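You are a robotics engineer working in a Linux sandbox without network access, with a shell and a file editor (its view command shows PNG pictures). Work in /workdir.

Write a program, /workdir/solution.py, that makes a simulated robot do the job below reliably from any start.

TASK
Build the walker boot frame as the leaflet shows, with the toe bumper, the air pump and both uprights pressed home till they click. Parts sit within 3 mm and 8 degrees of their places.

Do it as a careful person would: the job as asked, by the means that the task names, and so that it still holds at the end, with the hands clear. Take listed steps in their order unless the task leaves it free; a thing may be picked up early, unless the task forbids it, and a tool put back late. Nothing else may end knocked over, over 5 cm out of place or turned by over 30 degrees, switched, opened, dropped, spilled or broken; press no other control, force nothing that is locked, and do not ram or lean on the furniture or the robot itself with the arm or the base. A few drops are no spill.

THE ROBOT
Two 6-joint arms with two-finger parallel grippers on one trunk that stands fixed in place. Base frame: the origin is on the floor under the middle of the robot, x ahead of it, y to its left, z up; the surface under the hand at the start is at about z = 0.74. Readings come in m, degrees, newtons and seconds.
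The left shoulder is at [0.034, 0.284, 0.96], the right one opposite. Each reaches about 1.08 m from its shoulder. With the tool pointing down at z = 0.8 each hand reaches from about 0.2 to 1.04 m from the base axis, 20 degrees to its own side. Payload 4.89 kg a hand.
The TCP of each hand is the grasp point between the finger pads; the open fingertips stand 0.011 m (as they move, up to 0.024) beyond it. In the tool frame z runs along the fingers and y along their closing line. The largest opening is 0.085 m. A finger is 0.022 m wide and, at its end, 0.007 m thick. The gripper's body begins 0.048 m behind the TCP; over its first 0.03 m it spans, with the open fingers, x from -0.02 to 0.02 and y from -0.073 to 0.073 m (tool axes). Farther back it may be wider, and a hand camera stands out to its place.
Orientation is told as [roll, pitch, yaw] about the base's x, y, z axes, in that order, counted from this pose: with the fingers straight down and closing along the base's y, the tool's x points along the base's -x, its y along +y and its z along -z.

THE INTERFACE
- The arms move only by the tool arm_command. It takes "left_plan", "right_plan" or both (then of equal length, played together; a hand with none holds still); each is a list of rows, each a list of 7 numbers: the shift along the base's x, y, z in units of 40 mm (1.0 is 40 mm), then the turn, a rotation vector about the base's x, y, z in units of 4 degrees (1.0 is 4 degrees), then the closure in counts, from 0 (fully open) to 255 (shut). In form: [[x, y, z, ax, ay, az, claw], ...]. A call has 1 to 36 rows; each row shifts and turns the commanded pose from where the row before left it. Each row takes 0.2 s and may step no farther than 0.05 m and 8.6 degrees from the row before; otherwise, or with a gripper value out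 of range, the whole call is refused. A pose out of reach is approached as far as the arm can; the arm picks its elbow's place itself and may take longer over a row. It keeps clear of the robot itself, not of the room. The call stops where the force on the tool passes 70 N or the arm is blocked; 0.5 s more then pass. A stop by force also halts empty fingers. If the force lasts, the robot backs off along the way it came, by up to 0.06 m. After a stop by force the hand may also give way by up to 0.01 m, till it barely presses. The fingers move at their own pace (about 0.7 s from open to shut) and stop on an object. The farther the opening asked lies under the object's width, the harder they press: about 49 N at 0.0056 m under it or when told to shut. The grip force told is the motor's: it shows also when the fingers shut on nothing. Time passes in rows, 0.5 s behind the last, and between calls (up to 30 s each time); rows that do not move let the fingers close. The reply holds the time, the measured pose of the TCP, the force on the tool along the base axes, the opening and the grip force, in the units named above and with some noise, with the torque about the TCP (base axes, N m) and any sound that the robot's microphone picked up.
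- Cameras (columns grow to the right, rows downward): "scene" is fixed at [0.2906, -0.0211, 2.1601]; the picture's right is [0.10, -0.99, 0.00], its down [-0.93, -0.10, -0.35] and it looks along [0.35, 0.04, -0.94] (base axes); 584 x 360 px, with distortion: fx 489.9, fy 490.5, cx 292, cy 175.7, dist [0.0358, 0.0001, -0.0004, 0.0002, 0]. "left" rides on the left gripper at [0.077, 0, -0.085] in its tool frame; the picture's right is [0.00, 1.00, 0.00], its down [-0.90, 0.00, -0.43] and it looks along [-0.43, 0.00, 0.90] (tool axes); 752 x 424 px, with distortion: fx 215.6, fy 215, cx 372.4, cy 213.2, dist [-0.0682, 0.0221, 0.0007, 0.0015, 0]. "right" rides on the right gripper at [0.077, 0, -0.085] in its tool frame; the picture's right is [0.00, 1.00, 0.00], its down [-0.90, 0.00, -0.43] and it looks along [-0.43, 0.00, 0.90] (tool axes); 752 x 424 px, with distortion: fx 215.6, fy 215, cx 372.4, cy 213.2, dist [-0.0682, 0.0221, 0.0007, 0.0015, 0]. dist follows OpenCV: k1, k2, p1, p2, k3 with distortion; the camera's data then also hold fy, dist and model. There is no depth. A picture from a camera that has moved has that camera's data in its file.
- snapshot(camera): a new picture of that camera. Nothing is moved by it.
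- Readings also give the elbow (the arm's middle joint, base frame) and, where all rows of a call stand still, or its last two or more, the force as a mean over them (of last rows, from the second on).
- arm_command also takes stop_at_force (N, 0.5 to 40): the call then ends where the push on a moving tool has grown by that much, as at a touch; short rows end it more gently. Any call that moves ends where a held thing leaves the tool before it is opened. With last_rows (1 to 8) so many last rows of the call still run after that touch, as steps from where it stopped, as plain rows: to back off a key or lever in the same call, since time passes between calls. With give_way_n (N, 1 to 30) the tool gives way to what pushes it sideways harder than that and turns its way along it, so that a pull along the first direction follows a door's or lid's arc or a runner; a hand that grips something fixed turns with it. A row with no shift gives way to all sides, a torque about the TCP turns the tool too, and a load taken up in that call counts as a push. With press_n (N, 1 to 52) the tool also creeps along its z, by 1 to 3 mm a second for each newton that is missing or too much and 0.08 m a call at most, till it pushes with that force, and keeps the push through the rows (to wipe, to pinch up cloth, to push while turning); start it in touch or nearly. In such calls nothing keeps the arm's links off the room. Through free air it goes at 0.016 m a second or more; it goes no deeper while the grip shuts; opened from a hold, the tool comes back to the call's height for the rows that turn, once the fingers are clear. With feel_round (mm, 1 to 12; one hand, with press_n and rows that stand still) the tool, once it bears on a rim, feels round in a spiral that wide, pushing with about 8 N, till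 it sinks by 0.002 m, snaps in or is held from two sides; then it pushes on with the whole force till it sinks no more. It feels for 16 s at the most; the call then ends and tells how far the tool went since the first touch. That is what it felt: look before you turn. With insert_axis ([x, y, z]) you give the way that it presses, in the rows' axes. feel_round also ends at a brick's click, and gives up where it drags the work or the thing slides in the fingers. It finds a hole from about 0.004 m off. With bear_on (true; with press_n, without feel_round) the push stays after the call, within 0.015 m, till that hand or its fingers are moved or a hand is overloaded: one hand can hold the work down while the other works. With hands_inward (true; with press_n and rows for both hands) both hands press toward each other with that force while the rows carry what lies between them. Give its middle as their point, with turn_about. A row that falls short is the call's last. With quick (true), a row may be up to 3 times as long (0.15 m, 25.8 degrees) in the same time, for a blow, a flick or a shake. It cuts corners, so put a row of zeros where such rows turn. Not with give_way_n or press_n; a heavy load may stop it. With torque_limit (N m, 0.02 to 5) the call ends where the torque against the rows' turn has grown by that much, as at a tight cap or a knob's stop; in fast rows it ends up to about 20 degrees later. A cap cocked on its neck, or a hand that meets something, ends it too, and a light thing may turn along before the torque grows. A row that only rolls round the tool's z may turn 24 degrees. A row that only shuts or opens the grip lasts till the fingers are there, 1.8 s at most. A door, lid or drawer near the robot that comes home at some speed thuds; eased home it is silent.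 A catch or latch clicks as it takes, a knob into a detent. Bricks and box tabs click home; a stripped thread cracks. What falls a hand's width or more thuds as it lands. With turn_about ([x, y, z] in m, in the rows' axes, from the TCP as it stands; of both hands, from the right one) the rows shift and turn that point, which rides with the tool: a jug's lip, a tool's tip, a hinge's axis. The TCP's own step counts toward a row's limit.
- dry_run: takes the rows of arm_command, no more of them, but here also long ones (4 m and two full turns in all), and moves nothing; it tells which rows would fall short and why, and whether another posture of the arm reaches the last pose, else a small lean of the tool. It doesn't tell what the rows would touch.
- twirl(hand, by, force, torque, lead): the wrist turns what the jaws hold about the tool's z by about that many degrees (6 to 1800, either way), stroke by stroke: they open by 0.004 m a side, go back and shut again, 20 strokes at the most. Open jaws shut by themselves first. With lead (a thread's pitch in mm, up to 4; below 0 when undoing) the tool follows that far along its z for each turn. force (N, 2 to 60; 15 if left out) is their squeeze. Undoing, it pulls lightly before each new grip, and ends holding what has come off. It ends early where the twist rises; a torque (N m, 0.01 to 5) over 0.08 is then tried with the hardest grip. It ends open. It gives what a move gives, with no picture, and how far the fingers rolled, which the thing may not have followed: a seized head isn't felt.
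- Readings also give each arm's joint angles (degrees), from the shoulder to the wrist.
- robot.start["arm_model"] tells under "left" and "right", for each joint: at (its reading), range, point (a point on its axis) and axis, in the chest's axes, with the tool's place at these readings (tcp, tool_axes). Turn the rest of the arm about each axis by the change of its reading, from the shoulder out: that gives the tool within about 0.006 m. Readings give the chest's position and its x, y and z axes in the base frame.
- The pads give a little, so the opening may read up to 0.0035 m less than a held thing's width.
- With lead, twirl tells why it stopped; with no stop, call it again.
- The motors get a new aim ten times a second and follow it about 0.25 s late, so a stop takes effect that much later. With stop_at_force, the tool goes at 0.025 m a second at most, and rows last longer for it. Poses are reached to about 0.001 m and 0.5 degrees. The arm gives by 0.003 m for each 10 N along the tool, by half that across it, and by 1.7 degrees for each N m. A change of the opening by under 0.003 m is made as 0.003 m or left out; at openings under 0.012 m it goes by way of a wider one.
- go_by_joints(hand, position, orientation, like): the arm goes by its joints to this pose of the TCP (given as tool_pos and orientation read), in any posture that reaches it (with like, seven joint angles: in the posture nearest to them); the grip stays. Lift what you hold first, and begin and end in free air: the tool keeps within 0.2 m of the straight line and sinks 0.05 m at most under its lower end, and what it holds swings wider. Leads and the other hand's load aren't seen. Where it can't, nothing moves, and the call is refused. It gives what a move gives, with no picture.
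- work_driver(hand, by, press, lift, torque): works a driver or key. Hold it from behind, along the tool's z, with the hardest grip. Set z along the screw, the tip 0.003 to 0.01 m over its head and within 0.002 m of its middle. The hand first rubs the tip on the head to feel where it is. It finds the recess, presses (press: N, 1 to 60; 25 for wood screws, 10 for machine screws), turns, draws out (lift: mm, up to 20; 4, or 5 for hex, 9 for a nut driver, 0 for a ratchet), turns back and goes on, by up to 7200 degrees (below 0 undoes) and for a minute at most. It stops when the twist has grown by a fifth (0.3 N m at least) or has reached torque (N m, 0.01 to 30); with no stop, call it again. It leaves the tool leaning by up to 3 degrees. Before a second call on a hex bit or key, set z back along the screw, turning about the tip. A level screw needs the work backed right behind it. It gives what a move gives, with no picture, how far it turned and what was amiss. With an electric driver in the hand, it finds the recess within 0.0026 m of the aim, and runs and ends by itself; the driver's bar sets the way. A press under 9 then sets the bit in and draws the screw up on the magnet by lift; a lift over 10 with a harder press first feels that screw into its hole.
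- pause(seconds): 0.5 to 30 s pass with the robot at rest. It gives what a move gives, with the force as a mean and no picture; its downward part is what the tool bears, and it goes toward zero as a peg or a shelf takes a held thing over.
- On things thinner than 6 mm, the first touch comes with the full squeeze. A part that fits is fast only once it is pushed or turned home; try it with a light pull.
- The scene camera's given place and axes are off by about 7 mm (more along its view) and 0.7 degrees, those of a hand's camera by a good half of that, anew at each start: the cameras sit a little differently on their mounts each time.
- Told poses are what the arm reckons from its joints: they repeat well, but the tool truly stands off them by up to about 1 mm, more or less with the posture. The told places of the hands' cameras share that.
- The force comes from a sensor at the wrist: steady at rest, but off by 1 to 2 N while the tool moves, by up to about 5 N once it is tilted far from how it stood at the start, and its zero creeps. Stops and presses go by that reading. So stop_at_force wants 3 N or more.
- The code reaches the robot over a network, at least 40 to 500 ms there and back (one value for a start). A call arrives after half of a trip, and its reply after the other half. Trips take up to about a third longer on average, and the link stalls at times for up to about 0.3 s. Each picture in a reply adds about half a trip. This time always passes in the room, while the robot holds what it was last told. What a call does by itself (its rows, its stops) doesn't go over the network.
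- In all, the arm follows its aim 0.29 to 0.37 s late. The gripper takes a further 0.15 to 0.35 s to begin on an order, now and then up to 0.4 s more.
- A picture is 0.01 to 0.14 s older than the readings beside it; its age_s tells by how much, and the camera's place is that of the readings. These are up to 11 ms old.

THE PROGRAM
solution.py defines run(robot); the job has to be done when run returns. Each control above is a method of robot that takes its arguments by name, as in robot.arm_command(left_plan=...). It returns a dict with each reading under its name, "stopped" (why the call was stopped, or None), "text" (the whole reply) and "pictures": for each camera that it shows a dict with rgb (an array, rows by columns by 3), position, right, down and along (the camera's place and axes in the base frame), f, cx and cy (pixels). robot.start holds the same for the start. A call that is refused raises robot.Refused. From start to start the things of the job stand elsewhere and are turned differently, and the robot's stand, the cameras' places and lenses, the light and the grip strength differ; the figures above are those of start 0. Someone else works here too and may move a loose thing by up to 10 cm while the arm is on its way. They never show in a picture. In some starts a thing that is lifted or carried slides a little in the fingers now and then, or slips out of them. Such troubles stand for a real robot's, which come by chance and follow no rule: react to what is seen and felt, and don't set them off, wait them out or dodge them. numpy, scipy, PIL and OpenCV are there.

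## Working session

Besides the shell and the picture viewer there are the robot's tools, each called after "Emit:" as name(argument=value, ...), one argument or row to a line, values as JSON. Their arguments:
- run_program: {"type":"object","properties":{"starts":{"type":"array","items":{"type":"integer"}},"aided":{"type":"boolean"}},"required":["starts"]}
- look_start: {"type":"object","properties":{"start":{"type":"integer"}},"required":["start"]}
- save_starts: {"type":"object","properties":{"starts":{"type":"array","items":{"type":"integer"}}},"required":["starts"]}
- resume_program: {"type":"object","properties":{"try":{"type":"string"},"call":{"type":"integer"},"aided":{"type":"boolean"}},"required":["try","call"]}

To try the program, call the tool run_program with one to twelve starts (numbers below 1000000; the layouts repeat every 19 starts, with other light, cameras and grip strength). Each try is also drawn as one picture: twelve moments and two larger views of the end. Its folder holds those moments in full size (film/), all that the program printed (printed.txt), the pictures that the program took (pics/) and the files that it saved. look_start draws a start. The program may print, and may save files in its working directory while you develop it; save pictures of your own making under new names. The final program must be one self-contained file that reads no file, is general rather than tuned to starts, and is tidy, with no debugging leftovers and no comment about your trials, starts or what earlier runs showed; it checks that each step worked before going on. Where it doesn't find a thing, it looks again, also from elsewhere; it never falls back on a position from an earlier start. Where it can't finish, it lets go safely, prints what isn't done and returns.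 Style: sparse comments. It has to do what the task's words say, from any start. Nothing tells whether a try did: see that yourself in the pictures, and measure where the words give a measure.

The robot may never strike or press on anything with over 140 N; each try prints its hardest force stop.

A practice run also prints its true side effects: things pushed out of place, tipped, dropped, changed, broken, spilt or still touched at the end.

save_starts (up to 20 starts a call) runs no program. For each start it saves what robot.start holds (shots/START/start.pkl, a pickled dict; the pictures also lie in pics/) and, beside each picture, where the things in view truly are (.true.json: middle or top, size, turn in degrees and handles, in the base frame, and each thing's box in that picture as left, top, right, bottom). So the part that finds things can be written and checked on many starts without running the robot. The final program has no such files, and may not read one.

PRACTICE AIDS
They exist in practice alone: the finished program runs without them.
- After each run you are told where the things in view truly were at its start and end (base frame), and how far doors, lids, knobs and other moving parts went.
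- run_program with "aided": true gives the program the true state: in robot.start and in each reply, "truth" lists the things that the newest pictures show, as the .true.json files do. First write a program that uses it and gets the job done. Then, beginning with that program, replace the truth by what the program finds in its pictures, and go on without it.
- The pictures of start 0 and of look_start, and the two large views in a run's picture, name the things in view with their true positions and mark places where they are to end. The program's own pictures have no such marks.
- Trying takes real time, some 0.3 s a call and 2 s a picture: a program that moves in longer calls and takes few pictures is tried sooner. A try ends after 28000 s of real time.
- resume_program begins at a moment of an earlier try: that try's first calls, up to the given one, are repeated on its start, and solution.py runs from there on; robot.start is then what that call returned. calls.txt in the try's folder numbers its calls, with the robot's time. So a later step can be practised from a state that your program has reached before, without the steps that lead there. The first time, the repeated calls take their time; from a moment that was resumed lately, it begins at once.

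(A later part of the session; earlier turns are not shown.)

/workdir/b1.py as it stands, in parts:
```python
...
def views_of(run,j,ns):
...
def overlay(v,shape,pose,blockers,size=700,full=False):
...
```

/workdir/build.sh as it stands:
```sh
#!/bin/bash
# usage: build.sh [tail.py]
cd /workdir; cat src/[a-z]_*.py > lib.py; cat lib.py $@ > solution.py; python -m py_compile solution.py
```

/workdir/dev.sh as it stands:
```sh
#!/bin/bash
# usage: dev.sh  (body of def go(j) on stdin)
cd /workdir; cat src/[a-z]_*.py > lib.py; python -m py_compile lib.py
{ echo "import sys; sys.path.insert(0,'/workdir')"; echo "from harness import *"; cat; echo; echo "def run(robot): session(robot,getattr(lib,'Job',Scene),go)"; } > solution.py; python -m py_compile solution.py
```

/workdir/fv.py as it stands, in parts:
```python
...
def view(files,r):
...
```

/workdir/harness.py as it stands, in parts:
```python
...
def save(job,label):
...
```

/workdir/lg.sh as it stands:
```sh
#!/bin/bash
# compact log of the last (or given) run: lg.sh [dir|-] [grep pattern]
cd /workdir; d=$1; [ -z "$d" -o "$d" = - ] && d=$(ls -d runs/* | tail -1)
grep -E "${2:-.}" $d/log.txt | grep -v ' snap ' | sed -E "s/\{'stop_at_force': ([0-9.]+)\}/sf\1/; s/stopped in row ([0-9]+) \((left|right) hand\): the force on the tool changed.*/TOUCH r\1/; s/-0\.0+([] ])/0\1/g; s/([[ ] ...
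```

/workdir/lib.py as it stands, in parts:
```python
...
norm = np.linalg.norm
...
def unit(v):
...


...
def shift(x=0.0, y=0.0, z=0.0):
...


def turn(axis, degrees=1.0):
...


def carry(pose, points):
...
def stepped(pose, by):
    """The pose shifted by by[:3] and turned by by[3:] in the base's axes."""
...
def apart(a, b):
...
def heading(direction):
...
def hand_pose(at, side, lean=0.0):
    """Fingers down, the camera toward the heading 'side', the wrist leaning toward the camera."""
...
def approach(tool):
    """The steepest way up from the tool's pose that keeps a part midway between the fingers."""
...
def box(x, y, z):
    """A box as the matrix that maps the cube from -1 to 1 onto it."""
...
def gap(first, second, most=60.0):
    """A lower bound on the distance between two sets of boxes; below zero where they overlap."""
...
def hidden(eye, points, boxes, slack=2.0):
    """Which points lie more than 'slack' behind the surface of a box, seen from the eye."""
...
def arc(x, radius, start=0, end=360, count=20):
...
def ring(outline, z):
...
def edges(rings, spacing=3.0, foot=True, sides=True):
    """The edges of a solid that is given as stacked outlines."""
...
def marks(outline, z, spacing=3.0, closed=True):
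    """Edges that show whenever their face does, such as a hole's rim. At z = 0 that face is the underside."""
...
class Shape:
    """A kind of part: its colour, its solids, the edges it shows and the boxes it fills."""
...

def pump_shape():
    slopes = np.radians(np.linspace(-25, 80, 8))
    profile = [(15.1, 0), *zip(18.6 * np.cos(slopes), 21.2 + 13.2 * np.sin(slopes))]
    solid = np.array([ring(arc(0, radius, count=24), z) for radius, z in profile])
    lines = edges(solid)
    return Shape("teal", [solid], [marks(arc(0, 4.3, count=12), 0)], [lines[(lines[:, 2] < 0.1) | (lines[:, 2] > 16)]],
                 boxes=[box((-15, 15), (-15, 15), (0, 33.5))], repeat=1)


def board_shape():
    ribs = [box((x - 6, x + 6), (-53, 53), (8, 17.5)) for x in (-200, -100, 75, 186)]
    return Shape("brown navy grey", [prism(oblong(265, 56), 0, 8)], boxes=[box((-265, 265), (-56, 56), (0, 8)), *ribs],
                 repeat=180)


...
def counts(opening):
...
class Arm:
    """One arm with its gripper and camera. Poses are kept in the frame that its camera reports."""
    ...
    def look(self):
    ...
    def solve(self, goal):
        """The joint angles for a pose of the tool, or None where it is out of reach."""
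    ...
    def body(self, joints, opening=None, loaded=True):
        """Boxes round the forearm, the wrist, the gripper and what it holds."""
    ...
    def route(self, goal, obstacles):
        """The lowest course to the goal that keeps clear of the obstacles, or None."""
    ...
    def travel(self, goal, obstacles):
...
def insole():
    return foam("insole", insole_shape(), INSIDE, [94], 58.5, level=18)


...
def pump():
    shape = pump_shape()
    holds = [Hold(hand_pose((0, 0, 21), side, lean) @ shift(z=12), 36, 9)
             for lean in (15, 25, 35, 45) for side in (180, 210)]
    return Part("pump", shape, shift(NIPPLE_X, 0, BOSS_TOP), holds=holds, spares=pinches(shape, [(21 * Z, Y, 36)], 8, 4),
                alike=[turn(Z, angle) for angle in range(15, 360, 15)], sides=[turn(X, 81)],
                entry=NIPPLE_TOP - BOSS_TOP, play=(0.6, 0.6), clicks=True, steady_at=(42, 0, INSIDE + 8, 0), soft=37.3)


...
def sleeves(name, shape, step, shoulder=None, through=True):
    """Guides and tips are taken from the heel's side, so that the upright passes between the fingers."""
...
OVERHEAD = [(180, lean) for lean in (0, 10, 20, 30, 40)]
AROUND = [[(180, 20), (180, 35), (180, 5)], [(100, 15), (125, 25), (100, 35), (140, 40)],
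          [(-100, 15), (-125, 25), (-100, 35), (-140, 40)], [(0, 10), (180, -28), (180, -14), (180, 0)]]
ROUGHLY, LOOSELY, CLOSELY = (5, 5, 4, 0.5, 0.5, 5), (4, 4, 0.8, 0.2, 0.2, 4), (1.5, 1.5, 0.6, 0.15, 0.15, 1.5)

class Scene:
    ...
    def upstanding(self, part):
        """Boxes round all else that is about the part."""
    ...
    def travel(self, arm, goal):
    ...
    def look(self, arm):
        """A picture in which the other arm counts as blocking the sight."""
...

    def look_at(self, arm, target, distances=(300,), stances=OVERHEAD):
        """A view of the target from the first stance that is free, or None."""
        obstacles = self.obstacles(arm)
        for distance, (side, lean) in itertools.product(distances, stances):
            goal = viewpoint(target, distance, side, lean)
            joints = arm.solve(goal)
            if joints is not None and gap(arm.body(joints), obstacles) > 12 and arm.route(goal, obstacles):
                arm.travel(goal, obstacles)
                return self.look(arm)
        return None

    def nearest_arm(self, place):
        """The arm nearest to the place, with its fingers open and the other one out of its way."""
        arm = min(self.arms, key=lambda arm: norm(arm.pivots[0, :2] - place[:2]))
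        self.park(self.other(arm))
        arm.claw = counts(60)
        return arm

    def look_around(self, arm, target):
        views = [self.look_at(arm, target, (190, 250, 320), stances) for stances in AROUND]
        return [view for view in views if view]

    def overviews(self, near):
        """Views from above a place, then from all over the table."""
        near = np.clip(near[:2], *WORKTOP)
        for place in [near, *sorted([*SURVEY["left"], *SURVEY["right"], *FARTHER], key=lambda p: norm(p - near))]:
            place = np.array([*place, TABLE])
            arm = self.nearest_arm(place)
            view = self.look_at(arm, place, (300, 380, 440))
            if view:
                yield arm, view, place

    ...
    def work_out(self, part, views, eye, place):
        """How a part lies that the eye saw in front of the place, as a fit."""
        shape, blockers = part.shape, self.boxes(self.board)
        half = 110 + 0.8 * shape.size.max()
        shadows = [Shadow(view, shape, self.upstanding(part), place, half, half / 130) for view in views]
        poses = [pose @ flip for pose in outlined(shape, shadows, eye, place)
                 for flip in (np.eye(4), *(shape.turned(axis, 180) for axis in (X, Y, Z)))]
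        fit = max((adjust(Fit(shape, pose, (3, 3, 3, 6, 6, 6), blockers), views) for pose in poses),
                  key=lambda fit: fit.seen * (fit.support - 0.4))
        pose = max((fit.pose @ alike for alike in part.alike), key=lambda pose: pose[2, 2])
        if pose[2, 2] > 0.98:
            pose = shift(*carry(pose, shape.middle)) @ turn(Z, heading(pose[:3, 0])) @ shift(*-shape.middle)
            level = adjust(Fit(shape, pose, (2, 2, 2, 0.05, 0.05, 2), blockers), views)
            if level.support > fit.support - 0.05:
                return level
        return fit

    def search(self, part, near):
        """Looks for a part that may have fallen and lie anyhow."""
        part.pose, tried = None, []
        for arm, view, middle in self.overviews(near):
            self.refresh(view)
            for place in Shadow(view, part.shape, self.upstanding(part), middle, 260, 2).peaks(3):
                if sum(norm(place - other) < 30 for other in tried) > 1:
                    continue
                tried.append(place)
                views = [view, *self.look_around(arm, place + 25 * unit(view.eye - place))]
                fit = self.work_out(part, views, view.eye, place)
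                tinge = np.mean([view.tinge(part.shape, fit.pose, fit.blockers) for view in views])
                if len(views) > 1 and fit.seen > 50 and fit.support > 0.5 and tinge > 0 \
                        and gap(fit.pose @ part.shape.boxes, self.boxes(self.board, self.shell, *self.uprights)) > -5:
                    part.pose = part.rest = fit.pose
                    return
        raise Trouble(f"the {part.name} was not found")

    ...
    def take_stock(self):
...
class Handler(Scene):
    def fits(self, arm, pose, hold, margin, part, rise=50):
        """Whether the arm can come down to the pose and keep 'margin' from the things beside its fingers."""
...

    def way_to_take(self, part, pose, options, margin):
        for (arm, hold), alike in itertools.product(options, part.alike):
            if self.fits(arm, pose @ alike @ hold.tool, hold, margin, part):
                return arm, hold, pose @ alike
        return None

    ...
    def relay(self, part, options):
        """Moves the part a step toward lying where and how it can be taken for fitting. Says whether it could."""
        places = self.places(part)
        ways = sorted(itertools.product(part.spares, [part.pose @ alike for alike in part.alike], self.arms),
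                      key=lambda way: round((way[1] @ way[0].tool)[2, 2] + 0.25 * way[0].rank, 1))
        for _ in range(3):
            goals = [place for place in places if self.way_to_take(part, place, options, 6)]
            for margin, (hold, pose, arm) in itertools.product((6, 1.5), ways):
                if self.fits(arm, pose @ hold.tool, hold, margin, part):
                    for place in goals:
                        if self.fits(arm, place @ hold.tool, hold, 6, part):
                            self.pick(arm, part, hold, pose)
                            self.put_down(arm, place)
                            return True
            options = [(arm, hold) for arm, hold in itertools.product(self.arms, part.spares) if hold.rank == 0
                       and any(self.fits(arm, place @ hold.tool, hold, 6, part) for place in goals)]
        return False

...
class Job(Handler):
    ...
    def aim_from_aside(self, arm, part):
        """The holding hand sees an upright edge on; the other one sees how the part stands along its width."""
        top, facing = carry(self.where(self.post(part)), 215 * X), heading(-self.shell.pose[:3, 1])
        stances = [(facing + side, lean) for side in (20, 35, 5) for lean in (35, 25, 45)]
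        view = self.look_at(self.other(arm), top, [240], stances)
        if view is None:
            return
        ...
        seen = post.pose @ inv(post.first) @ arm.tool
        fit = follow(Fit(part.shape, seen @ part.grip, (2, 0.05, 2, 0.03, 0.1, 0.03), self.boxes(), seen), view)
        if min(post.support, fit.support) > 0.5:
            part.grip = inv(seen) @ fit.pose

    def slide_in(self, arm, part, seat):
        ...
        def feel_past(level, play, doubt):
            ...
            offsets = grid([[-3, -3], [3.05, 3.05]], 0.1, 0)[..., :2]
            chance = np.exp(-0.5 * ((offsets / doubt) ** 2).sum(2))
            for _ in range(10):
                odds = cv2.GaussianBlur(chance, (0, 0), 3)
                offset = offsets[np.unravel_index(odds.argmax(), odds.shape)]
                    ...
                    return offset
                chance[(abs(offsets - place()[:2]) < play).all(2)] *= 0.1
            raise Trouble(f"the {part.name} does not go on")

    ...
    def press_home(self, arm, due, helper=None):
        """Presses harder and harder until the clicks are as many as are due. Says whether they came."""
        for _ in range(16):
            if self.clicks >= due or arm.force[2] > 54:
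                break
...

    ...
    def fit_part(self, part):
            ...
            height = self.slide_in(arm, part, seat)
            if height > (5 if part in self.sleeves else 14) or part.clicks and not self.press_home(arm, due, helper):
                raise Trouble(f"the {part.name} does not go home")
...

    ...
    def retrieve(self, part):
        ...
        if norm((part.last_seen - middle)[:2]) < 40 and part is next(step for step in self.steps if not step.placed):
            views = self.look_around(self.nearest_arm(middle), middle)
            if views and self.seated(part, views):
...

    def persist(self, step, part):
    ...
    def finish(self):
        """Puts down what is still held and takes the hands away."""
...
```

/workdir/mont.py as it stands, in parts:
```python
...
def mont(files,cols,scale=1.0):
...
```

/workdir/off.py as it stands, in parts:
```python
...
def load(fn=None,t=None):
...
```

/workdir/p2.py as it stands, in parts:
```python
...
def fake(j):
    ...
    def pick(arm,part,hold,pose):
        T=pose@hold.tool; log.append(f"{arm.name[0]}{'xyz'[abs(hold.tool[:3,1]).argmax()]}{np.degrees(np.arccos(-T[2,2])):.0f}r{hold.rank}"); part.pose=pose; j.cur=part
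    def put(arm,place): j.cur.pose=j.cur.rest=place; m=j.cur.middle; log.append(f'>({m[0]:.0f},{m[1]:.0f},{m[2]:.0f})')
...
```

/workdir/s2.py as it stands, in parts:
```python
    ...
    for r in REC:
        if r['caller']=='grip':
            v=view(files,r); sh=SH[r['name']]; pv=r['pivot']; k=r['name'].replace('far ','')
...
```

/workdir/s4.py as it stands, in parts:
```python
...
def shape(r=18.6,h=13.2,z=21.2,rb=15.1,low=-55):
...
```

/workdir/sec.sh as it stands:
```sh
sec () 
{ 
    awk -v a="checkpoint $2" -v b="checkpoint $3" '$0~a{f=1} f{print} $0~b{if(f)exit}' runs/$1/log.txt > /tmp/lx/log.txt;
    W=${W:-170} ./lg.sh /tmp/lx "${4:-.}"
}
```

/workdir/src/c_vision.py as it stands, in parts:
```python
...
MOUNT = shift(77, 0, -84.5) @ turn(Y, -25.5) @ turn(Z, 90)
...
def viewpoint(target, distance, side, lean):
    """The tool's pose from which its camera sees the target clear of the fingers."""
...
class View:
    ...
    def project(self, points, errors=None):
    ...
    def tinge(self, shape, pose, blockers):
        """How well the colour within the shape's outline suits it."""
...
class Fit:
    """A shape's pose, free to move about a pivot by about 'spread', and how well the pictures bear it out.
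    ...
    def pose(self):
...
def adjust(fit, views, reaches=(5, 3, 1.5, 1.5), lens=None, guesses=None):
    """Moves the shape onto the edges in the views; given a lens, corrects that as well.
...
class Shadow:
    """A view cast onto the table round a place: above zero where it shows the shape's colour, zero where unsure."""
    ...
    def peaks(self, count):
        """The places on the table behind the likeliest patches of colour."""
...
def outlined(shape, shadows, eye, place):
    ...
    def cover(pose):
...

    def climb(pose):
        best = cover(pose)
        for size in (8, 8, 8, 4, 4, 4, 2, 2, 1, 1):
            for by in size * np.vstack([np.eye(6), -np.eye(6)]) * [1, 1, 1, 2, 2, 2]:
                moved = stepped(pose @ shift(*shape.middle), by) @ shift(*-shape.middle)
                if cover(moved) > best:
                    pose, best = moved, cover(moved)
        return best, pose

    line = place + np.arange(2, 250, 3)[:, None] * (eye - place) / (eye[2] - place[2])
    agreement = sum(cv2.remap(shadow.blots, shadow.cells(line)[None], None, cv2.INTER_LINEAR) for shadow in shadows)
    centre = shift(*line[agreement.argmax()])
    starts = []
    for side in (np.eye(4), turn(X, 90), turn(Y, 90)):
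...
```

View /workdir/v/a.png

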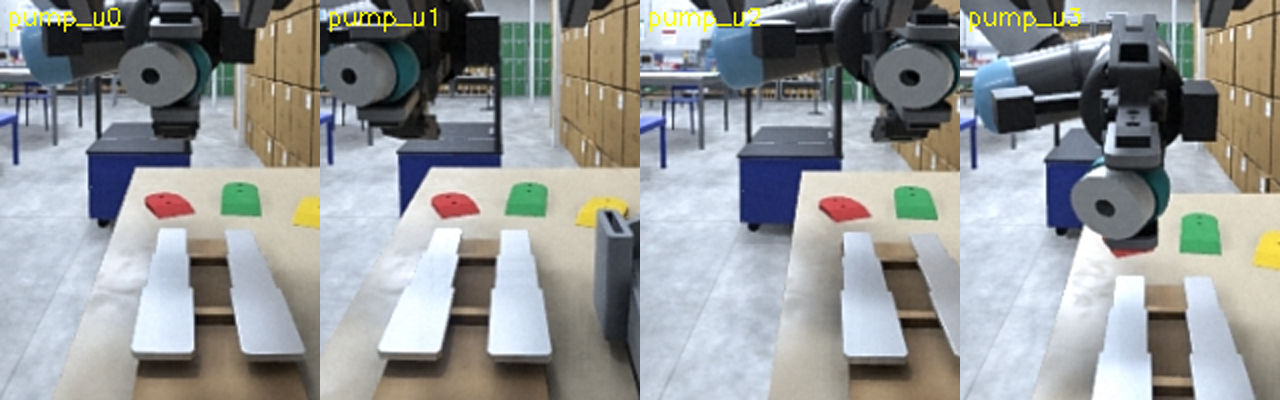

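```bash
cd /workdir; cat > ed.py <<'E'
def sub(f,a,b,n=1):
    p='/workdir/src/'+[x for x in __import__('os').listdir('/workdir/src') if x.startswith(f+'_')][0]; s=open(p).read()
    assert s.count(a)>=1,('missing',a[:60]); assert n==0 or s.count(a)==n,('count',s.count(a),a[:60])
    open(p,'w').write(s.replace(a,b))
def between(f,a,b,new):
    p='/workdir/src/'+[x for x in __import__('os').listdir('/workdir/src') if x.startswith(f+'_')][0]; s=open(p).read()
    i=s.index(a); k=s.index(b,i+1) if b else len(s); open(p,'w').write(s[:i]+new+s[k:])
E
python - <<'E'
from ed import *
between('b','def pump_shape','def board_shape','''def pump_shape():
    slopes = np.radians(np.linspace(-55, 80, 11))
    bulb = np.array([ring(arc(0, 18.9 * np.cos(slope), count=24), 17.4 + 16.7 * np.sin(slope)) for slope in slopes])
    solid = np.array([ring(arc(0, 15.9, count=24), 0), *bulb[3:]])
    lines = edges(solid)
    return Shape("teal", [solid], [marks(arc(0, 4.3, count=12), 0)], [lines[lines[:, 2] < 0.1], edges(bulb, foot=False)],
                 boxes=[box((-15, 15), (-15, 15), (0, 33.5))], repeat=1)


''')
sub('e','hand_pose((0, 0, 21), side, lean)','hand_pose((0, 0, 20), side, lean)')
sub('e','[(21 * Z, Y, 36)]','[(18 * Z, Y, 36)]')
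sub('e','[94], 58.5','[97], 58.7')
sub('h','(5 if part in self.sleeves else 14)','(5 if part in self.sleeves else 18)')
sub('h','np.exp(-0.5 * ((offsets / doubt) ** 2).sum(2))','np.exp(-norm(offsets / doubt, axis=2))')
sub('h','for _ in range(10):\n                odds','for _ in range(16):\n                odds')
sub('h','< play).all(2)] *= 0.1','< play).all(2)] *= 0.07')
sub('h','(2, 0.05, 2, 0.03, 0.1, 0.03)','(2, 0.05, 2, 0.03, 1, 0.03)')
between('f','        if pose[2, 2] > 0.98:','    def search','''        pose = shift(*carry(pose, shape.middle)) @ turn(Z, heading(pose[:3, 0])) @ shift(*-shape.middle)
        level = adjust(Fit(shape, pose, (2, 2, 2, 0.05, 0.05, 2), blockers), views)
        return level if level.support > fit.support - 0.05 else fit

''')
sub('g','''    def way_to_take(self, part, pose, options, margin):
        for (arm, hold), alike in itertools.product(options, part.alike):
            if self.fits(arm, pose @ alike @ hold.tool, hold, margin, part):
''','''    def can_take(self, arm, pose, hold, margin, part):
        """Whether the arm can come down to the part and has it in sight on the way."""
        tool, points = pose @ hold.tool, carry(pose, part.shape.points)
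        eyes = (carry(tool, MOUNT[:3, 3]) + height * approach(tool) for height in (50, 12))
        return self.fits(arm, tool, hold, margin, part) \\
            and all(hidden(eye, points, self.upstanding(part)).mean() < 0.5 for eye in eyes)

    def way_to_take(self, part, pose, options, margin):
        for (arm, hold), alike in itertools.product(options, part.alike):
            if self.can_take(arm, pose @ alike, hold, margin, part):
''')
sub('g','if self.fits(arm, pose @ hold.tool, hold, margin, part):\n                    for place','if self.can_take(arm, pose, hold, margin, part):\n                    for place')
E
./build.sh; sed -i 's/np.arccos(-T\[2,2\])/np.arccos(min(1,-T[2,2]))/' p2.py; cat >> p2.py <<'E'
E
python p2.py 0 1 2 3 4 5 6 7 8 9 > /tmp/p2a.txt 2>&1 & python p2.py 10 11 12 13 14 15 16 17 18 > /tmp/p2b.txt 2>&1; wait; cut -d'|' -f1-9 /tmp/p2a.txt /tmp/p2b.txt | cut -c1-120; grep -c '!!' /tmp/p2?.txt
sed -i "s/if r\['caller'\]=='grip':/if r['caller']=='grip' and __import__('os').environ.get('K','') in r['name']:/" s2.py; K=pump python s2.py runs/029_start10{08,10,12,13} runs/032_start10{09,30}
```

```text
0 [895.  80.]-78|ly0r0|ly0r0|ly0r0|ly0r0|ly25r0|rx10r0|ly45r0|ly45r0
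1 [895.  80.]-78|ly0r0|ly0r0|ly0r0|ly0r0|ly15r0|rx10r0|ly45r0|ly45r0
2 [895.  80.]-78|ly0r0|ly0r0|ly30r0>(721,10,752)ly0r0|ly0r0|ly15r0|rx10r0|ly45r0|ly45r0
3 [905.  80.]-78|ly7r0|ly0r0|ly0r0|ly0r0|ly35r0|rx10r0|ly45r0|ly45r0
4 [895.  80.]-78|ly0r0|ly0r0|ly0r0|ly0r0|ly15r0|rx10r0|ly45r0|ly45r0
5 [895.  80.]-78|ly0r0|ly0r0|ly0r0|ly0r0|ly15r0|rx10r0|ly45r0|ly45r0
6 [895.  80.]-78|ly0r0|ly0r0|ly0r0|ly0r0|ly15r0|rx10r0|ly45r0|ly45r0
7 [895.  80.]-78|ly0r0|ly0r0|ly0r0|ly0r0|ly15r0|rx10r0|ly45r0|ly45r0
8 [895.  80.]-78|ly0r0|ly0r0|ly0r0|ly0r0|ly15r0|rx10r0|ly45r0|ly45r0
9 [895.  80.]-78|ly0r0|ly0r0|ly0r0|ly0r0|ly15r0|rx10r0|ly45r0|ly45r0
10 [895.  80.]-78|ly0r0|ly0r0|ly7r0|ly0r0|ly15r0|rx10r0|ly45r0|ly45r0
11 [895.  80.]-78|ly0r0|ly0r0|ly0r0|ly0r0|ly15r0|rx10r0|ly45r0|ly45r0
12 [895.  80.]-78|ly0r0|ly0r0|ly0r0|ly0r0|ly15r0|rx10r0|ly45r0|ly45r0
13 [895.  80.]-78|ly0r0|ly0r0|ly30r0>(709,28,752)ly0r0|ly0r0|ly60r0>(709,28,765)ly15r0|rx10r0|ly45r0|ly45r0
14 [895.  80.]-78|ly0r0|ly0r0|ly0r0|ly0r0|ly15r0|rx10r0|ly45r0|ly45r0
15 [895.  80.]-78|ly0r0|ly0r0|ly0r0|ly0r0|ly15r0|rx10r0|ly45r0|ly45r0
16 [905.  80.]-78|ly7r0|ly0r0|ly0r0|ly0r0|ly15r0|rx10r0|ly45r0|ly45r0
17 [895.  80.]-78|ly0r0|ly0r0|ly0r0|ly0r0|ly15r0|rx10r0|ly45r0|ly45r0
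18 [895.  80.]-78|ly0r0|ly0r0|ly0r0|ly0r0|ly25r0|rx10r0|ly45r0|ly45r0
/tmp/p2a.txt:0
/tmp/p2b.txt:0
pump           18 false 0 plain ok 0.33 follow ok 0.61 bad: 0.2/3/s0.76 0.5/3/s0.77 1.6/0/s0.68 0.5/3/s0.66 0.4/4/s0.83 1.0/7/s0.78 0.1/3/s0.70
```

```bash
cd /workdir
cat > drop.txt <<'E'
import random
ARMED=[None]
_send=lib.Arm.send
def send(self,strides,**o):
    if ARMED[0] and self.held is ARMED[0][0] and len(strides)>3 and np.abs(strides).sum()>60 and not o:
        if ARMED[0][2]>0: ARMED[0][2]-=1
        else:
            k=max(1,int(ARMED[0][1]*len(strides))); ARMED[0]=None; c=self.claw
            _send(self,strides[:k]); log('!! DROP at',pp(self.tool@self.held.grip))
            self.claw=counts(self.held.hold.open+6); _send(self,np.zeros((3,6))); self.claw=c; _send(self,np.zeros((3,6)))
            return 'the held thing left the tool'
    return _send(self,strides,**o)
lib.Arm.send=send
def go(j):
    lib.print=lambda *a: log('!!',*a)
    random.seed(int(j.reply['left_tool_pos'][0]*1e4)+SEED)
    try:
        if not j.surveyed:
            j.take_stock(); j.persist(j.draw_shell,j.shell); save(j,'shell')
        for p in j.steps:
            if p.placed: continue
            if WHICH(p): ARMED[0]=[p,random.uniform(.05,.98),int(p in j.sleeves[2:] and random.random()<.6)]
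            j.persist(j.fit_part,p); j.shell.shape.colour+=' '+p.shape.colour; save(j,p.name)
            if p.name==LAST: return
    except Trouble as e: log('!! STOPPED',e); print('STOPPED',e); save(j,'')
    log('END'); j.finish(); print('missing',[p.name for p in j.steps if not p.placed])
E
{ cat drop.txt; echo "SEED=0; LAST='near upright'; WHICH=lambda p: True"; } | ./dev.sh
```

```text
(no output)
```

Emit:
run_program(
  starts=[1039,1027],
  aided=true,
)

```text
start 1039: the program ran to its end; ended at 1179 s after 540 calls; force stops 0; side effects: none; picture: runs/033_start1039/film.png
truly, at the start (base frame, m): boot shell middle [0.871, 0.034, 0.787], turned -92.0 degrees; foam insole middle [0.706, -0.09, 0.762], turned -91.0 degrees; green heel wedge middle [0.799, 0.454, 0.744], turned -104.0 degrees; yellow heel wedge middle [1.021, 0.315, 0.744], turned -66.0 degrees; red heel wedge middle [0.686, 0.412, 0.744], turned -112.0 degrees; wide strap guide middle [0.706, -0.293, 0.754], turned -94.0 degrees; narrow strap guide middle [0.831, -0.299, 0.754], turned -88.0 degrees; upright tip middle [0.94, -0.265, 0.752], turned -90.0 degrees; wide strap guide middle [0.749, -0.329, 0.754], turned -85.0 degrees; narrow strap guide middle [0.891, -0.262, 0.754], turned -112.0 degrees; upright tip middle [0.934, -0.343, 0.752], turned -108.0 degrees; toe bumper middle [0.869, -0.177, 0.758], turned -94.0 degrees; air pump middle [1.015, 0.161, 0.757], turned -93.0 degrees; boot upright middle [0.674, 0.191, 0.761], turned -1.0 degrees; boot upright middle [0.75, 0.19, 0.761], turned -1.0 degrees; boot parts board middle [0.709, 0.043, 0.749], turned -91.0 degrees
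truly, at the end (base frame, m): boot shell middle [0.894, 0.081, 0.787], turned -78.0 degrees; foam insole middle [0.897, 0.075, 0.776], turned -77.0 degrees; green heel wedge middle [0.886, 0.123, 0.784], turned -78.0 degrees; yellow heel wedge middle [0.883, 0.137, 0.793], turned -78.0 degrees; red heel wedge middle [0.88, 0.15, 0.802], turned -78.0 degrees; wide strap guide middle [0.706, -0.293, 0.754], turned -94.0 degrees; narrow strap guide middle [0.831, -0.299, 0.754], turned -88.0 degrees; upright tip middle [0.94, -0.265, 0.752], turned -90.0 degrees; wide strap guide middle [0.749, -0.329, 0.754], turned -85.0 degrees; narrow strap guide middle [0.891, -0.262, 0.754], turned -112.0 degrees; upright tip middle [0.934, -0.343, 0.752], turned -108.0 degrees; toe bumper middle [0.869, -0.177, 0.758], turned -94.0 degrees; air pump middle [0.99, 0.018, 0.757], turned 29.0 degrees; boot upright middle [0.674, 0.191, 0.761], turned -1.0 degrees; boot upright middle [0.75, 0.19, 0.761], turned -1.0 degrees
STOPPED the pump could not be put in its place
missing ['pump', 'bumper', 'far upright', 'near upright', 'far wide guide', 'near wide guide', 'far narrow guide', 'near narrow guide', 'far tip', 'near tip']

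start 1027: the program ran to its end; ended at 1156 s after 568 calls; force stops 0; side effects: none; picture: runs/033_start1027/film.png
truly, at the start (base frame, m): boot shell middle [0.904, 0.036, 0.787], turned -102.0 degrees; foam insole middle [0.712, -0.116, 0.762], turned -89.0 degrees; green heel wedge middle [0.793, 0.421, 0.744], turned -76.0 degrees; yellow heel wedge middle [0.921, 0.417, 0.744], turned -128.0 degrees; red heel wedge middle [0.687, 0.454, 0.744], turned -79.0 degrees; wide strap guide middle [0.665, -0.336, 0.754], turned -104.0 degrees; narrow strap guide middle [0.82, -0.289, 0.754], turned -81.0 degrees; upright tip middle [0.993, -0.251, 0.752], turned -121.0 degrees; wide strap guide middle [0.732, -0.34, 0.754], turned -104.0 degrees; narrow strap guide middle [0.882, -0.294, 0.754], turned -113.0 degrees; upright tip middle [0.907, -0.377, 0.752], turned -119.0 degrees; toe bumper middle [0.872, -0.177, 0.758], turned -99.0 degrees; air pump middle [0.819, 0.281, 0.757], turned -112.0 degrees; boot upright middle [0.67, 0.164, 0.761], turned 1.0 degrees; boot upright middle [0.746, 0.165, 0.761], turned 1.0 degrees; boot parts board middle [0.71, 0.017, 0.749], turned -89.0 degrees
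truly, at the end (base frame, m): boot shell middle [0.894, 0.079, 0.787], turned -78.0 degrees; foam insole middle [0.712, -0.118, 0.762], turned -89.0 degrees; green heel wedge middle [0.793, 0.421, 0.744], turned -76.0 degrees; yellow heel wedge middle [0.921, 0.417, 0.744], turned -128.0 degrees; red heel wedge middle [0.687, 0.454, 0.744], turned -79.0 degrees; wide strap guide middle [0.665, -0.336, 0.754], turned -104.0 degrees; narrow strap guide middle [0.82, -0.289, 0.754], turned -81.0 degrees; upright tip middle [0.993, -0.251, 0.752], turned -121.0 degrees; wide strap guide middle [0.732, -0.34, 0.754], turned -104.0 degrees; narrow strap guide middle [0.882, -0.294, 0.754], turned -113.0 degrees; upright tip middle [0.907, -0.377, 0.752], turned -119.0 degrees; toe bumper middle [0.872, -0.177, 0.758], turned -99.0 degrees; air pump middle [0.819, 0.281, 0.757], turned -112.0 degrees; boot upright middle [0.67, 0.164, 0.761], turned 1.0 degrees; boot upright middle [0.746, 0.165, 0.761], turned 1.0 degrees
STOPPED the insole could not be put in its place
missing ['insole', 'green wedge', 'yellow wedge', 'red wedge', 'pump', 'bumper', 'far upright', 'near upright', 'far wide guide', 'near wide guide', 'far narrow guide', 'near narrow guide', 'far tip', 'near tip']
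```

```bash
cd /workdir; for s in 1039 1027; do echo == $s; W=150 ./lg.sh runs/033_start$s '!!|checkpoint|>> (secure|pat_down|relay|lay_aside)|<< (seated|work_out)|slid by|cpu|Error' | uniq | head -70; done
```

```text
== 1039
== checkpoint shell call 56
!! DROP at [873.5 173.3 871.1][-0.1 0.2 -77.7]
!! Trouble: the left arm was stopped: the held thing left the tool.
<< seated True
== checkpoint insole call 79
!! DROP at [810.6 502.9 841.3][0 0.1 -103.4]
!! Trouble: the left arm was stopped: the held thing left the tool.
<< work_out [808.4 499.3 739.7][0 0 -103.2] sup0.97 n753
<< seated True
== checkpoint green wedge call 126
>> relay yellow wedge 
!! DROP at [973.7 309.3 878.4][1.4 3.0 -78.3]
!! Trouble: the left arm was stopped: the held thing left the tool.
<< work_out [972.7 309.3 739.6][0 0 -78.0] sup0.92 n569
<< seated True
== checkpoint yellow wedge call 170
!! DROP at [693.4 434.4 781.0][0.2 0 -110.5]
!! Trouble: the left arm was stopped: the held thing left the tool.
<< work_out [693.1 434.5 739.7][0 0 -110.5] sup0.98 n571
!! Trouble: the red wedge is not where it was.
<< work_out [696.7 495.6 739.7][0 0 -111.8] sup0.98 n574
<< seated True
== checkpoint red wedge call 233
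>> relay pump 
!! DROP at [970.2 107.1 946.9][15.7 22.7 -91.7]
!! Trouble: the left arm was stopped: the held thing left the tool.
<< work_out [987.3 15.9 757.5][17.5 39.9 38.4] sup0.42 n105
<< work_out [1013.3 34.8 746.1][-50.5 -28.2 171.0] sup0.46 n106
!! Trouble: the pump was not found.
<< work_out [979.4 15.8 759.7][10.4 62.0 25.7] sup0.48 n93
<< work_out [1015.2 22.0 739.0][0 0 -12.1] sup0.33 n123
!! Trouble: the pump was not found.
<< work_out [955.0 41.9 833.1][0 0 86.0] sup0.25 n137
<< work_out [1026.6 9.8 762.8][-179.8 42.4 -55.3] sup0.51 n67
!! Trouble: the pump was not found.
<< work_out [984.9 15.8 759.1][-12.4 47.3 2.4] sup0.43 n101
<< work_out [1011.2 28.8 741.4][-24.0 -25.9 161.6] sup0.48 n105
!! Trouble: the pump was not found.
<< work_out [979.3 17.7 760.1][34.3 55.7 52.6] sup0.45 n93
<< work_out [1014.1 15.3 775.0][-159.7 2.5 -3.5] sup0.42 n195
!! Trouble: the pump was not found.
<< work_out [983.4 17.7 759.9][-11.9 50.6 -3.6] sup0.42 n93
<< work_out [1010.6 31.8 744.4][50.5 19.0 20.0] sup0.52 n101
!! Trouble: the pump was not found.
!! STOPPED the pump could not be put in its place
cpu 121.257946358
== 1027
== checkpoint shell call 56
!! DROP at [711.3 -13.3 870.4][-0.2 0.3 -89.3]
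!! Trouble: the left arm was stopped: the held thing left the tool.
<< work_out [710.9 -192.1 742.7][0 0.0 87.5] sup0.20 n1127
<< work_out [727.9 -254.4 703.3][-170.5 -24.5 97.2] sup0.14 n1132
<< work_out [708.6 -192.7 736.5][0 0.0 86.8] sup0.14 n1115
<< work_out [708.6 -58.3 744.5][0 0 -86.1] sup0.14 n1118
<< work_out [717.5 -252.6 749.2][0 0 93.2] sup0.12 n1116
<< work_out [707.6 -56.6 737.0][0 0 -83.9] sup0.14 n776
!! Trouble: the insole was not found.
<< work_out [710.0 -192.0 743.1][0 0.0 87.3] sup0.18 n1128
<< work_out [705.1 -61.5 745.4][0 0.0 -83.2] sup0.12 n1111
<< work_out [705.3 -3.0 720.7][-155.4 -17.1 -90.6] sup0.20 n1138
<< work_out [707.4 -60.4 743.5][0 0 -85.2] sup0.13 n1120
<< work_out [717.2 -252.5 749.4][0 0 93.0] sup0.12 n1116
<< work_out [706.1 -60.3 769.5][-8.9 17.3 -82.3] sup0.15 n865
!! Trouble: the insole was not found.
<< work_out [710.8 -192.1 742.2][0 0.0 87.5] sup0.20 n1127
<< work_out [705.3 -61.8 746.1][0 0 -83.8] sup0.13 n1112
<< work_out [708.6 0.7 741.7][0 0 -90.7] sup0.16 n1131
<< work_out [720.7 -262.9 743.0][0 0 94.3] sup0.10 n1119
<< work_out [710.7 -49.5 749.1][0 0 -87.1] sup0.15 n1120
<< work_out [744.0 -258.9 740.2][0 0.0 102.0] sup0.11 n830
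!! Trouble: the insole was not found.
<< work_out [709.6 -185.4 781.9][178.4 19.4 87.4] sup0.25 n1128
<< work_out [705.4 -62.0 745.9][0 0.0 -83.2] sup0.14 n1116
<< work_out [709.1 -190.7 738.4][0 0 86.7] sup0.17 n1118
<< work_out [706.9 -59.8 742.3][0 0 -85.3] sup0.14 n1116
<< work_out [708.6 -49.6 735.7][0 0 -85.3] sup0.15 n1108
<< work_out [707.0 -52.4 736.9][0 0 -83.4] sup0.14 n775
!! Trouble: the insole was not found.
<< work_out [710.1 -192.7 741.7][0 0 87.2] sup0.19 n1131
<< work_out [704.2 -62.3 746.7][0 0.0 -82.9] sup0.12 n1109
<< work_out [709.7 -190.6 735.9][0 0.0 87.0] sup0.16 n1119
<< work_out [707.7 -58.1 741.9][0 0 -85.5] sup0.15 n1117
<< work_out [706.6 -50.5 739.6][0 0 -86.7] sup0.13 n1096
<< work_out [707.2 -53.6 736.5][0 0 -83.4] sup0.13 n775
!! Trouble: the insole was not found.
<< work_out [710.1 -192.7 741.7][0 0.0 87.2] sup0.19 n1124
<< work_out [730.2 -262.4 739.7][0 0 97.8] sup0.09 n1123
<< work_out [708.3 -192.4 734.4][0 0 86.9] sup0.14 n1110
<< work_out [707.7 -60.6 743.9][0 0 -85.9] sup0.13 n1117
<< work_out [718.3 -253.2 750.9][0 0 93.3] sup0.12 n1115
<< work_out [705.8 -56.8 769.5][-8.3 17.5 -80.7] sup0.15 n865
!! Trouble: the insole was not found.
!! STOPPED the insole could not be put in its place
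cpu 170.031436284
```

```bash
cd /workdir; . sec.sh; sec 033_start1039 "red wedge" "xx" | head -50 | cut -c1-150; grep -n "snap" runs/033_start1039/log.txt | awk -F'[# ]' '$2>233 && $2<275 {printf "%s%s ", $2, substr($4,1,1)}'
```

```text
== checkpoint red wedge call 233
>> fit_part pump
>> relay pump 
>> pick left pump [-10.7 0 24.2][180.0 -60.0 0] 
#234 t496.1 L n33 [129.3 23.9 -50.1][-77 69 153] c111 -> [1011.4 171.7 814.3] F[0 -1.2 -1.9] w48.4 g0.0 
 fit[refit] pump v[235] sup0.95 n36 tinge0.92 d[0.67 -0.42 -0.18 0.01 0 0.09 0] [1014.2 160.4 739.8][0 0.0 -74.6]
#236 t499.3 L n1 [0.4 -0.9 -38.2] c111 sf5 -> [1011.3 170.4 776.3] F[0.4 -0.5 -1.0] w48.4 g0.0 
 fit[refit] pump v[235, 237] sup0.94 n83 tinge0.96 d[-0.04 0.03 0.06 0.01 0.01 0.20 0] [1014.1 160.4 740.1][0 0 -74.4]
#238 t501.4 L n1 [0.4 0.2 -11.7] c111 sf5 -> [1011.2 170.5 764.6] F[-0.2 -0.8 -1.2] w48.4 g0.0 
#239 t503.5 L n3 [0 0.0 0] c171 -> [1011.5 170.5 764.7] F[0.1 -1.0 -1.2] w34.3 g19.9 
#240 t504.6 L n1 [0 0.0 25.0] c171 -> [1011.5 170.5 789.2] F[0.3 -0.7 -1.9] w34.3 g20.0 
 truth held air pump in tool [-0.4 -1.3 13.1] mine [-1.0 0 12.8] yaw-93.0 tilt0
 fit[grip] pump v[241] sup0.67 n49 tinge0.98 d[0.78 -0.06 -0.18 -0.02 -1.23 -0.08 -0.02] [1013.9 160.7 765.8][0 1.2 -74.3]
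>> put_down left 
#242 t509.4 L n15 [-48.0 -62.7 182.5][23 -13 -20] c171 -> [964.3 108.5 971.6] F[0.1 -0.5 -0.9] w34.3 g20.3 
!! DROP at [970.2 107.1 946.9][15.7 22.7 -91.7]
#243 t511.7 L n3 [0 0.0 0] c93 -> [964.3 108.5 972.0] F[0.1 -0.8 -0.8] w53.7 g0.0 {'heard': 'thud, thud'} 
#244 t513.9 L n3 [0 0.0 0] c171 -> [964.3 108.5 971.9] F[0.3 -0.7 -0.7] w27.5 g0.2 
!! Trouble: the left arm was stopped: the held thing left the tool.
>> recover 
#245 t515.0 L n1 [0 0.0 30.0] c171 -> [963.7 108.3 1001.6] F[0.3 -0.5 -1.1] w27.5 g0.0 
 truth MOVED air pump [1015 160 782]-93/0 -> [990 18 757]29/0
#247 t517.9 L n3 [0 0.0 0] c111 -> [963.5 108.2 1001.9] F[0.1 -0.2 -1.2] w47.5 g0.1 
>> check_shell 
#248 t521.3 L n12 [-101.0 -27.8 -58.3][49 -28 -68] c75 -> [863.1 80.6 943.9] F[1.4 0.1 -0.2] w59.6 g0.0 
 fit[refit] shell v[249] sup0.91 n454 tinge0.05 d[-0.33 -0.38 0.21 -0.27 0.07 -0.05 0] [893.7 79.6 740.2][-0.1 -0.3 -78.1]
>> retrieve pump
>> search pump 
#250 t523.7 L n3 [69.3 20.4 -0.2] c75 -> [932.7 100.7 943.8] F[0.8 0.2 0.4] w59.6 g0.1 
 fit[refresh] bumper v[251] sup0.94 n94 tinge1.00 d[-0.55 -0.03 0.07 -0.02 -0.02 0.01 0] [869.7 -178.4 740.1][0 0 -93.6]
#252 t526.3 L n4 [26.0 -79.8 -83.4][0 -25 -0] c75 -> [958.2 21.0 860.5] F[0.2 0.7 -0.1] w59.6 g0.1 
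#254 t529.2 L n6 [1.1 26.5 -3.5][-3 -5 -40] c75 -> [959.3 47.4 857.3] F[0.2 -0.2 -1.4] w59.6 g0.1 
>> work_out pump 
 fit[work_out] pump v[251, 253, 255] sup0.35 n118 tinge-0.45 d[0.20 -0.15 0.06 0 0.00 0.18 0] [998.8 18.2 753.0][0 0 -109.4]
<< work_out [987.3 15.9 757.5][17.5 39.9 38.4] sup0.42 n105
#256 t533.6 L n8 [-91.9 22.4 86.5][12 30 38] c75 -> [867.3 70.2 943.4] F[1.2 0.5 -0.7] w59.6 g0.1 
 fit[refresh] bumper v[257] sup0.99 n95 tinge1.00 d[-0.15 -0.01 -0.24 0.01 0.01 -0.02 0] [870.1 -178.4 739.8][0 0 -93.6]
 fit[refresh] far upright v[257] sup0.75 n103 tinge1.00 d[-2.75 -1.05 -0.08 0.01 0.01 0.55 0] [747.5 86.3 760.9][0 0 89.1]
 fit[refresh] far narrow guide v[257] sup0.96 n118 tinge0.77 d[-0.08 -0.11 0.10 -0.11 -0.06 0.02 0] [892.4 -263.3 740.1][-0.1 0.1 68.1]
#258 t536.4 L n5 [94.6 -46.4 -85.5][-0 -25 -0] c75 -> [962.0 22.8 858.4] F[0.7 0.5 -0.7] w59.6 g0.0 
#260 t539.4 L n6 [1.0 26.8 -3.3][-3 -5 -40] c75 -> [963.1 50.3 854.5] F[0.1 -0.1 -1.1] w59.6 g0.2 
>> work_out pump 
 fit[work_out] pump v[257, 259, 261] sup0.37 n114 tinge-0.31 d[-0.08 -1.64 -1.81 0 0.00 0.06 0] [1016.2 19.4 736.9][0 0.0 9.7]
<< work_out [1013.3 34.8 746.1][-50.5 -28.2 171.0] sup0.46 n106
#262 t543.6 L n7 [10.0 90.3 80.4][8 20 39] c75 -> [973.7 140.5 934.4] F[1.6 0 -1.1] w59.6 g0.1 
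#264 t548.6 L n15 [-413.3 339.6 65.3][-0 20 1] c75 -> [560.1 480.2 1000.0] F[1.3 0.2 -0.4] w59.6 g0.1 
#265 t553.1 R n17 [392.6 419.9 -65.4][0 -20 1] c75 -> [951.4 -60.0 935.4] F[-1.3 -0.1 0] w60.5 g0.0 
 fit[refresh] bumper v[266] sup0.96 n64 tinge1.00 d[-0.54 2.51 -0.23 0.02 -0.02 -0.50 0] [869.7 -175.9 739.8][0 0.0 -94.1]
 fit[refresh] far narrow guide v[266] sup0.89 n124 tinge0.88 d[-0.48 1.91 -0.93 -0.06 -0.15 -0.02 0] [892.0 -261.3 739.1][-0.2 0 68.1]
 fit[refresh] far tip v[266] sup0.76 n54 tinge0.70 d[-0.35 -0.16 -0.54 0.02 -0.03 0.78 0] [934.3 -341.5 739.5][0 0 74.6]
235l 237l 241l 246l 249l 251l 253l 255l 257l 259l 261l 263l 266r 269l 271l 274r 
```

```bash
cd /workdir; python fv.py 033_start1039 500 3 251:zz 253:zz 255:zz 263:zz 266:zz
```

```text
(no output)
```

View /workdir/v/a.png

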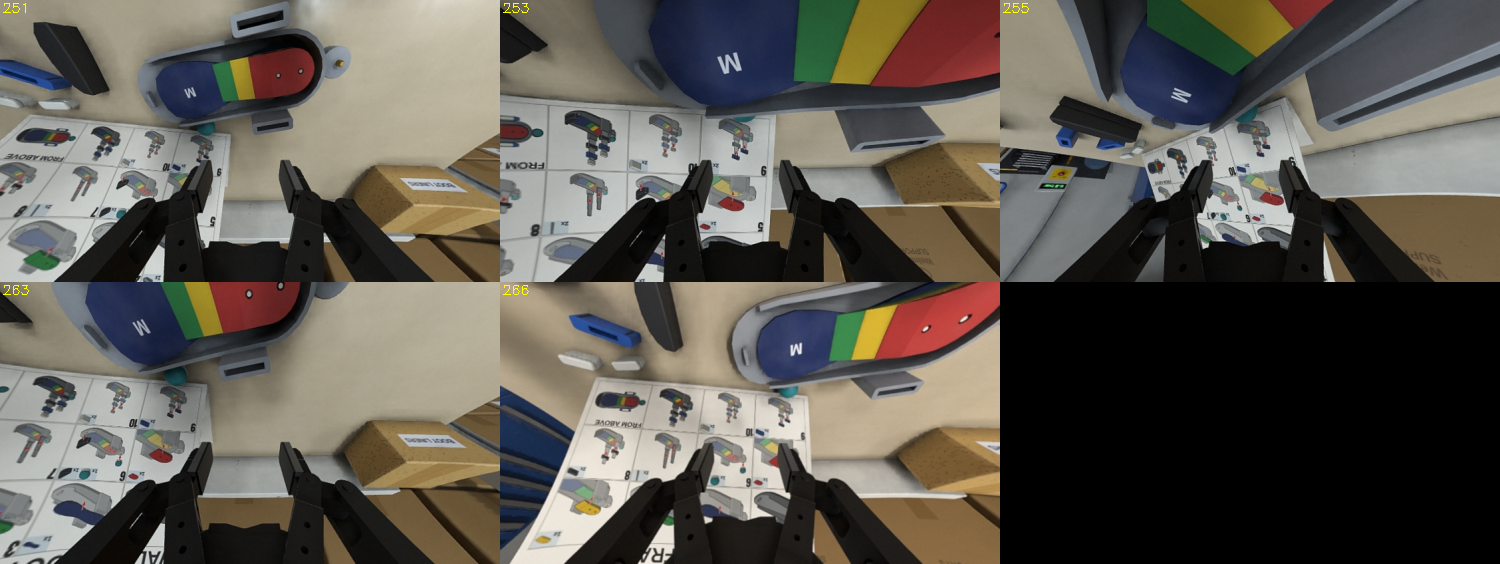

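```bash
cd /workdir; python - <<'E'
from ed import *
between('c','    def climb(pose):','    line = place','''    def climb(pose):
        best = cover(pose)
        for size in (16, 8, 4, 2, 1):
            before = None
            while best != before:
                before = best
                for by in size * steps:
                    moved = stepped(pose @ shift(*shape.middle), by) @ shift(*-shape.middle)
                    best, pose = max((best, pose), (cover(moved), moved), key=lambda entry: entry[0])
        return best, pose

    steps = np.vstack([np.eye(6), -np.eye(6)]) * np.repeat([1, 110 / shape.size.max()], 3)
''')
between('f','AROUND = ','ROUGHLY,','AROUND = list(itertools.product(range(0, 360, 30), range(-45, 31, 15)))\n')
between('f','    def look_at(','    def nearest_arm','''    def stands(self, arm, target, distances, stances):
        """The free poses of the tool from which its camera is aimed at the target."""
        obstacles = self.obstacles(arm)
        for distance, (side, lean) in itertools.product(distances, stances):
            goal = viewpoint(target, distance, side, lean)
            joints = arm.solve(goal)
            if joints is not None and gap(arm.body(joints), obstacles) > 12:
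                yield goal

    def look_from(self, arm, goals):
        """A view from the first of these poses to which there is a way, or None."""
        obstacles = self.obstacles(arm)
        for goal in goals:
            if arm.route(goal, obstacles):
                arm.travel(goal, obstacles)
                return self.look(arm)
        return None

    def look_at(self, arm, target, distances=(300,), stances=OVERHEAD):
        return self.look_from(arm, self.stands(arm, target, distances, stances))

''')
between('f','    def look_around(','    def overviews','''    def look_around(self, arm, part, target):
        """Views of the part at the target, with nothing in between and from directions far apart."""
        points, blockers = target + 0.4 * part.shape.size.min() * np.vstack([np.eye(3), -np.eye(3)]), self.upstanding(part)
        views = []

        def merit(goal):
            eye = carry(goal, MOUNT[:3, 3])
            novelty = min([0.5] + [norm(unit(eye - target) - unit(view.eye - target)) for view in views])
            return novelty - hidden(eye, points, blockers, 10).mean() - norm(eye - target) / 900 \\
                - apart(arm.tool, goal)[1] / 1500

        goals = list(self.stands(arm, target, (190, 250, 320), AROUND))
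        for _ in range(4):
            views += filter(None, [self.look_from(arm, sorted(goals, key=merit, reverse=True)[:8])])
        return views

''')
sub('f','self.look_around(arm, place + 25 * unit(view.eye - place))','self.look_around(arm, part, place + 25 * unit(view.eye - place))')
sub('h','self.look_around(self.nearest_arm(middle), middle)','self.look_around(self.nearest_arm(middle), part, middle)')
E
./build.sh; grep -E "snap|work_out$|>> work_out" runs/033_start1027/log.txt | head -32 | awk '{printf "%s%s ", $1, substr($3,1,1)}'
cat > s5.py <<'E'
"""s5.py run part n1,n2,.. : offline work_out"""
from b1 import *
import time
np.set_printoptions(precision=1,suppress=True)
run=sys.argv[1]; j=off.load(f'runs/{run}/crash.pkl'); p=[q for q in j.parts if q.name==sys.argv[2]][0]; p.pose=None; p.placed=False; p.grip=None
ims=[]
for a in sys.argv[3:]:
    V=views_of(run,j,list(map(int,a.split(',')))); t=time.time()
    P=list(Shadow(V[0],p.shape,j.upstanding(p),carry(V[0].told,[0,-60,300])*[1,1,0]+[0,0,740],260,2).peaks(3))
    pl=min(P,key=lambda q:norm(V[1].project(q)-[372,170]))
    f=j.work_out(p,V,V[0].eye,pl)
    print(a,pl,carry(f.pose,p.shape.middle),Rotation.from_matrix(f.pose[:3,:3]).as_euler('xyz',degrees=True),'%.2f'%f.support,f.seen,'tinge %.2f'%np.mean([v.tinge(p.shape,f.pose,f.blockers) for v in V]),'%.0fs'%(time.time()-t))
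    ims+=[overlay(v,p.shape,f.pose,f.blockers,300) for v in V]
cv2.imwrite('v/a.png',mont(ims,5))
E
```

```text
#3l #5l #7l #9l #12r #14r #16r #18r #20r #22r #25r #27r #29r #32l #34l #36l #38l #41l #43l #45l #47l #55l #58l #60l #64l #69l #72l #75r #77r #79r #81r #83r 
```

```bash
cd /workdir; grep -E "snap|>> work_out" runs/033_start1027/log.txt | sed -n '28,62p' | awk '{printf "%s%s ", $1, substr($3,1,1)}'; echo; python s5.py 033_start1027 insole 75,77,79,81,83
```

```text
#75r #77r #79r #81r #83r >>i #85r #87r #89r #91r >>i #93r #95r #97r #99r #101r >>i #103r #105r #107r #109r >>i #111r #113r #115r #117r #119r >>i #122l #124l #126l #128l >>i #130l #133r 
75,77,79,81,83 [716.9 -46.9 740. ] [ 711.4 -119.6  760.8] [  0.    0.1 -89.2] 0.94 1138 tinge 0.99 2s
```

```bash
cd /workdir; { cat drop.txt; echo "SEED=0; LAST='near upright'; WHICH=lambda p: True"; } | ./dev.sh; cat > sm.sh <<'E'
#!/bin/bash
# summary of runs
for d in "$@"; do echo == $d; W=${W:-130} /workdir/lg.sh $d '!!|checkpoint|>> (secure|pat_down|relay|lay_aside)|<< (seated False|work_out)|slid by|Error' | grep -v "was stopped: the held" | sed 's/== checkpoint /OK /' | uniq | head -${N:-60}; done
E
chmod +x sm.sh
```

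```text
(no output)
```

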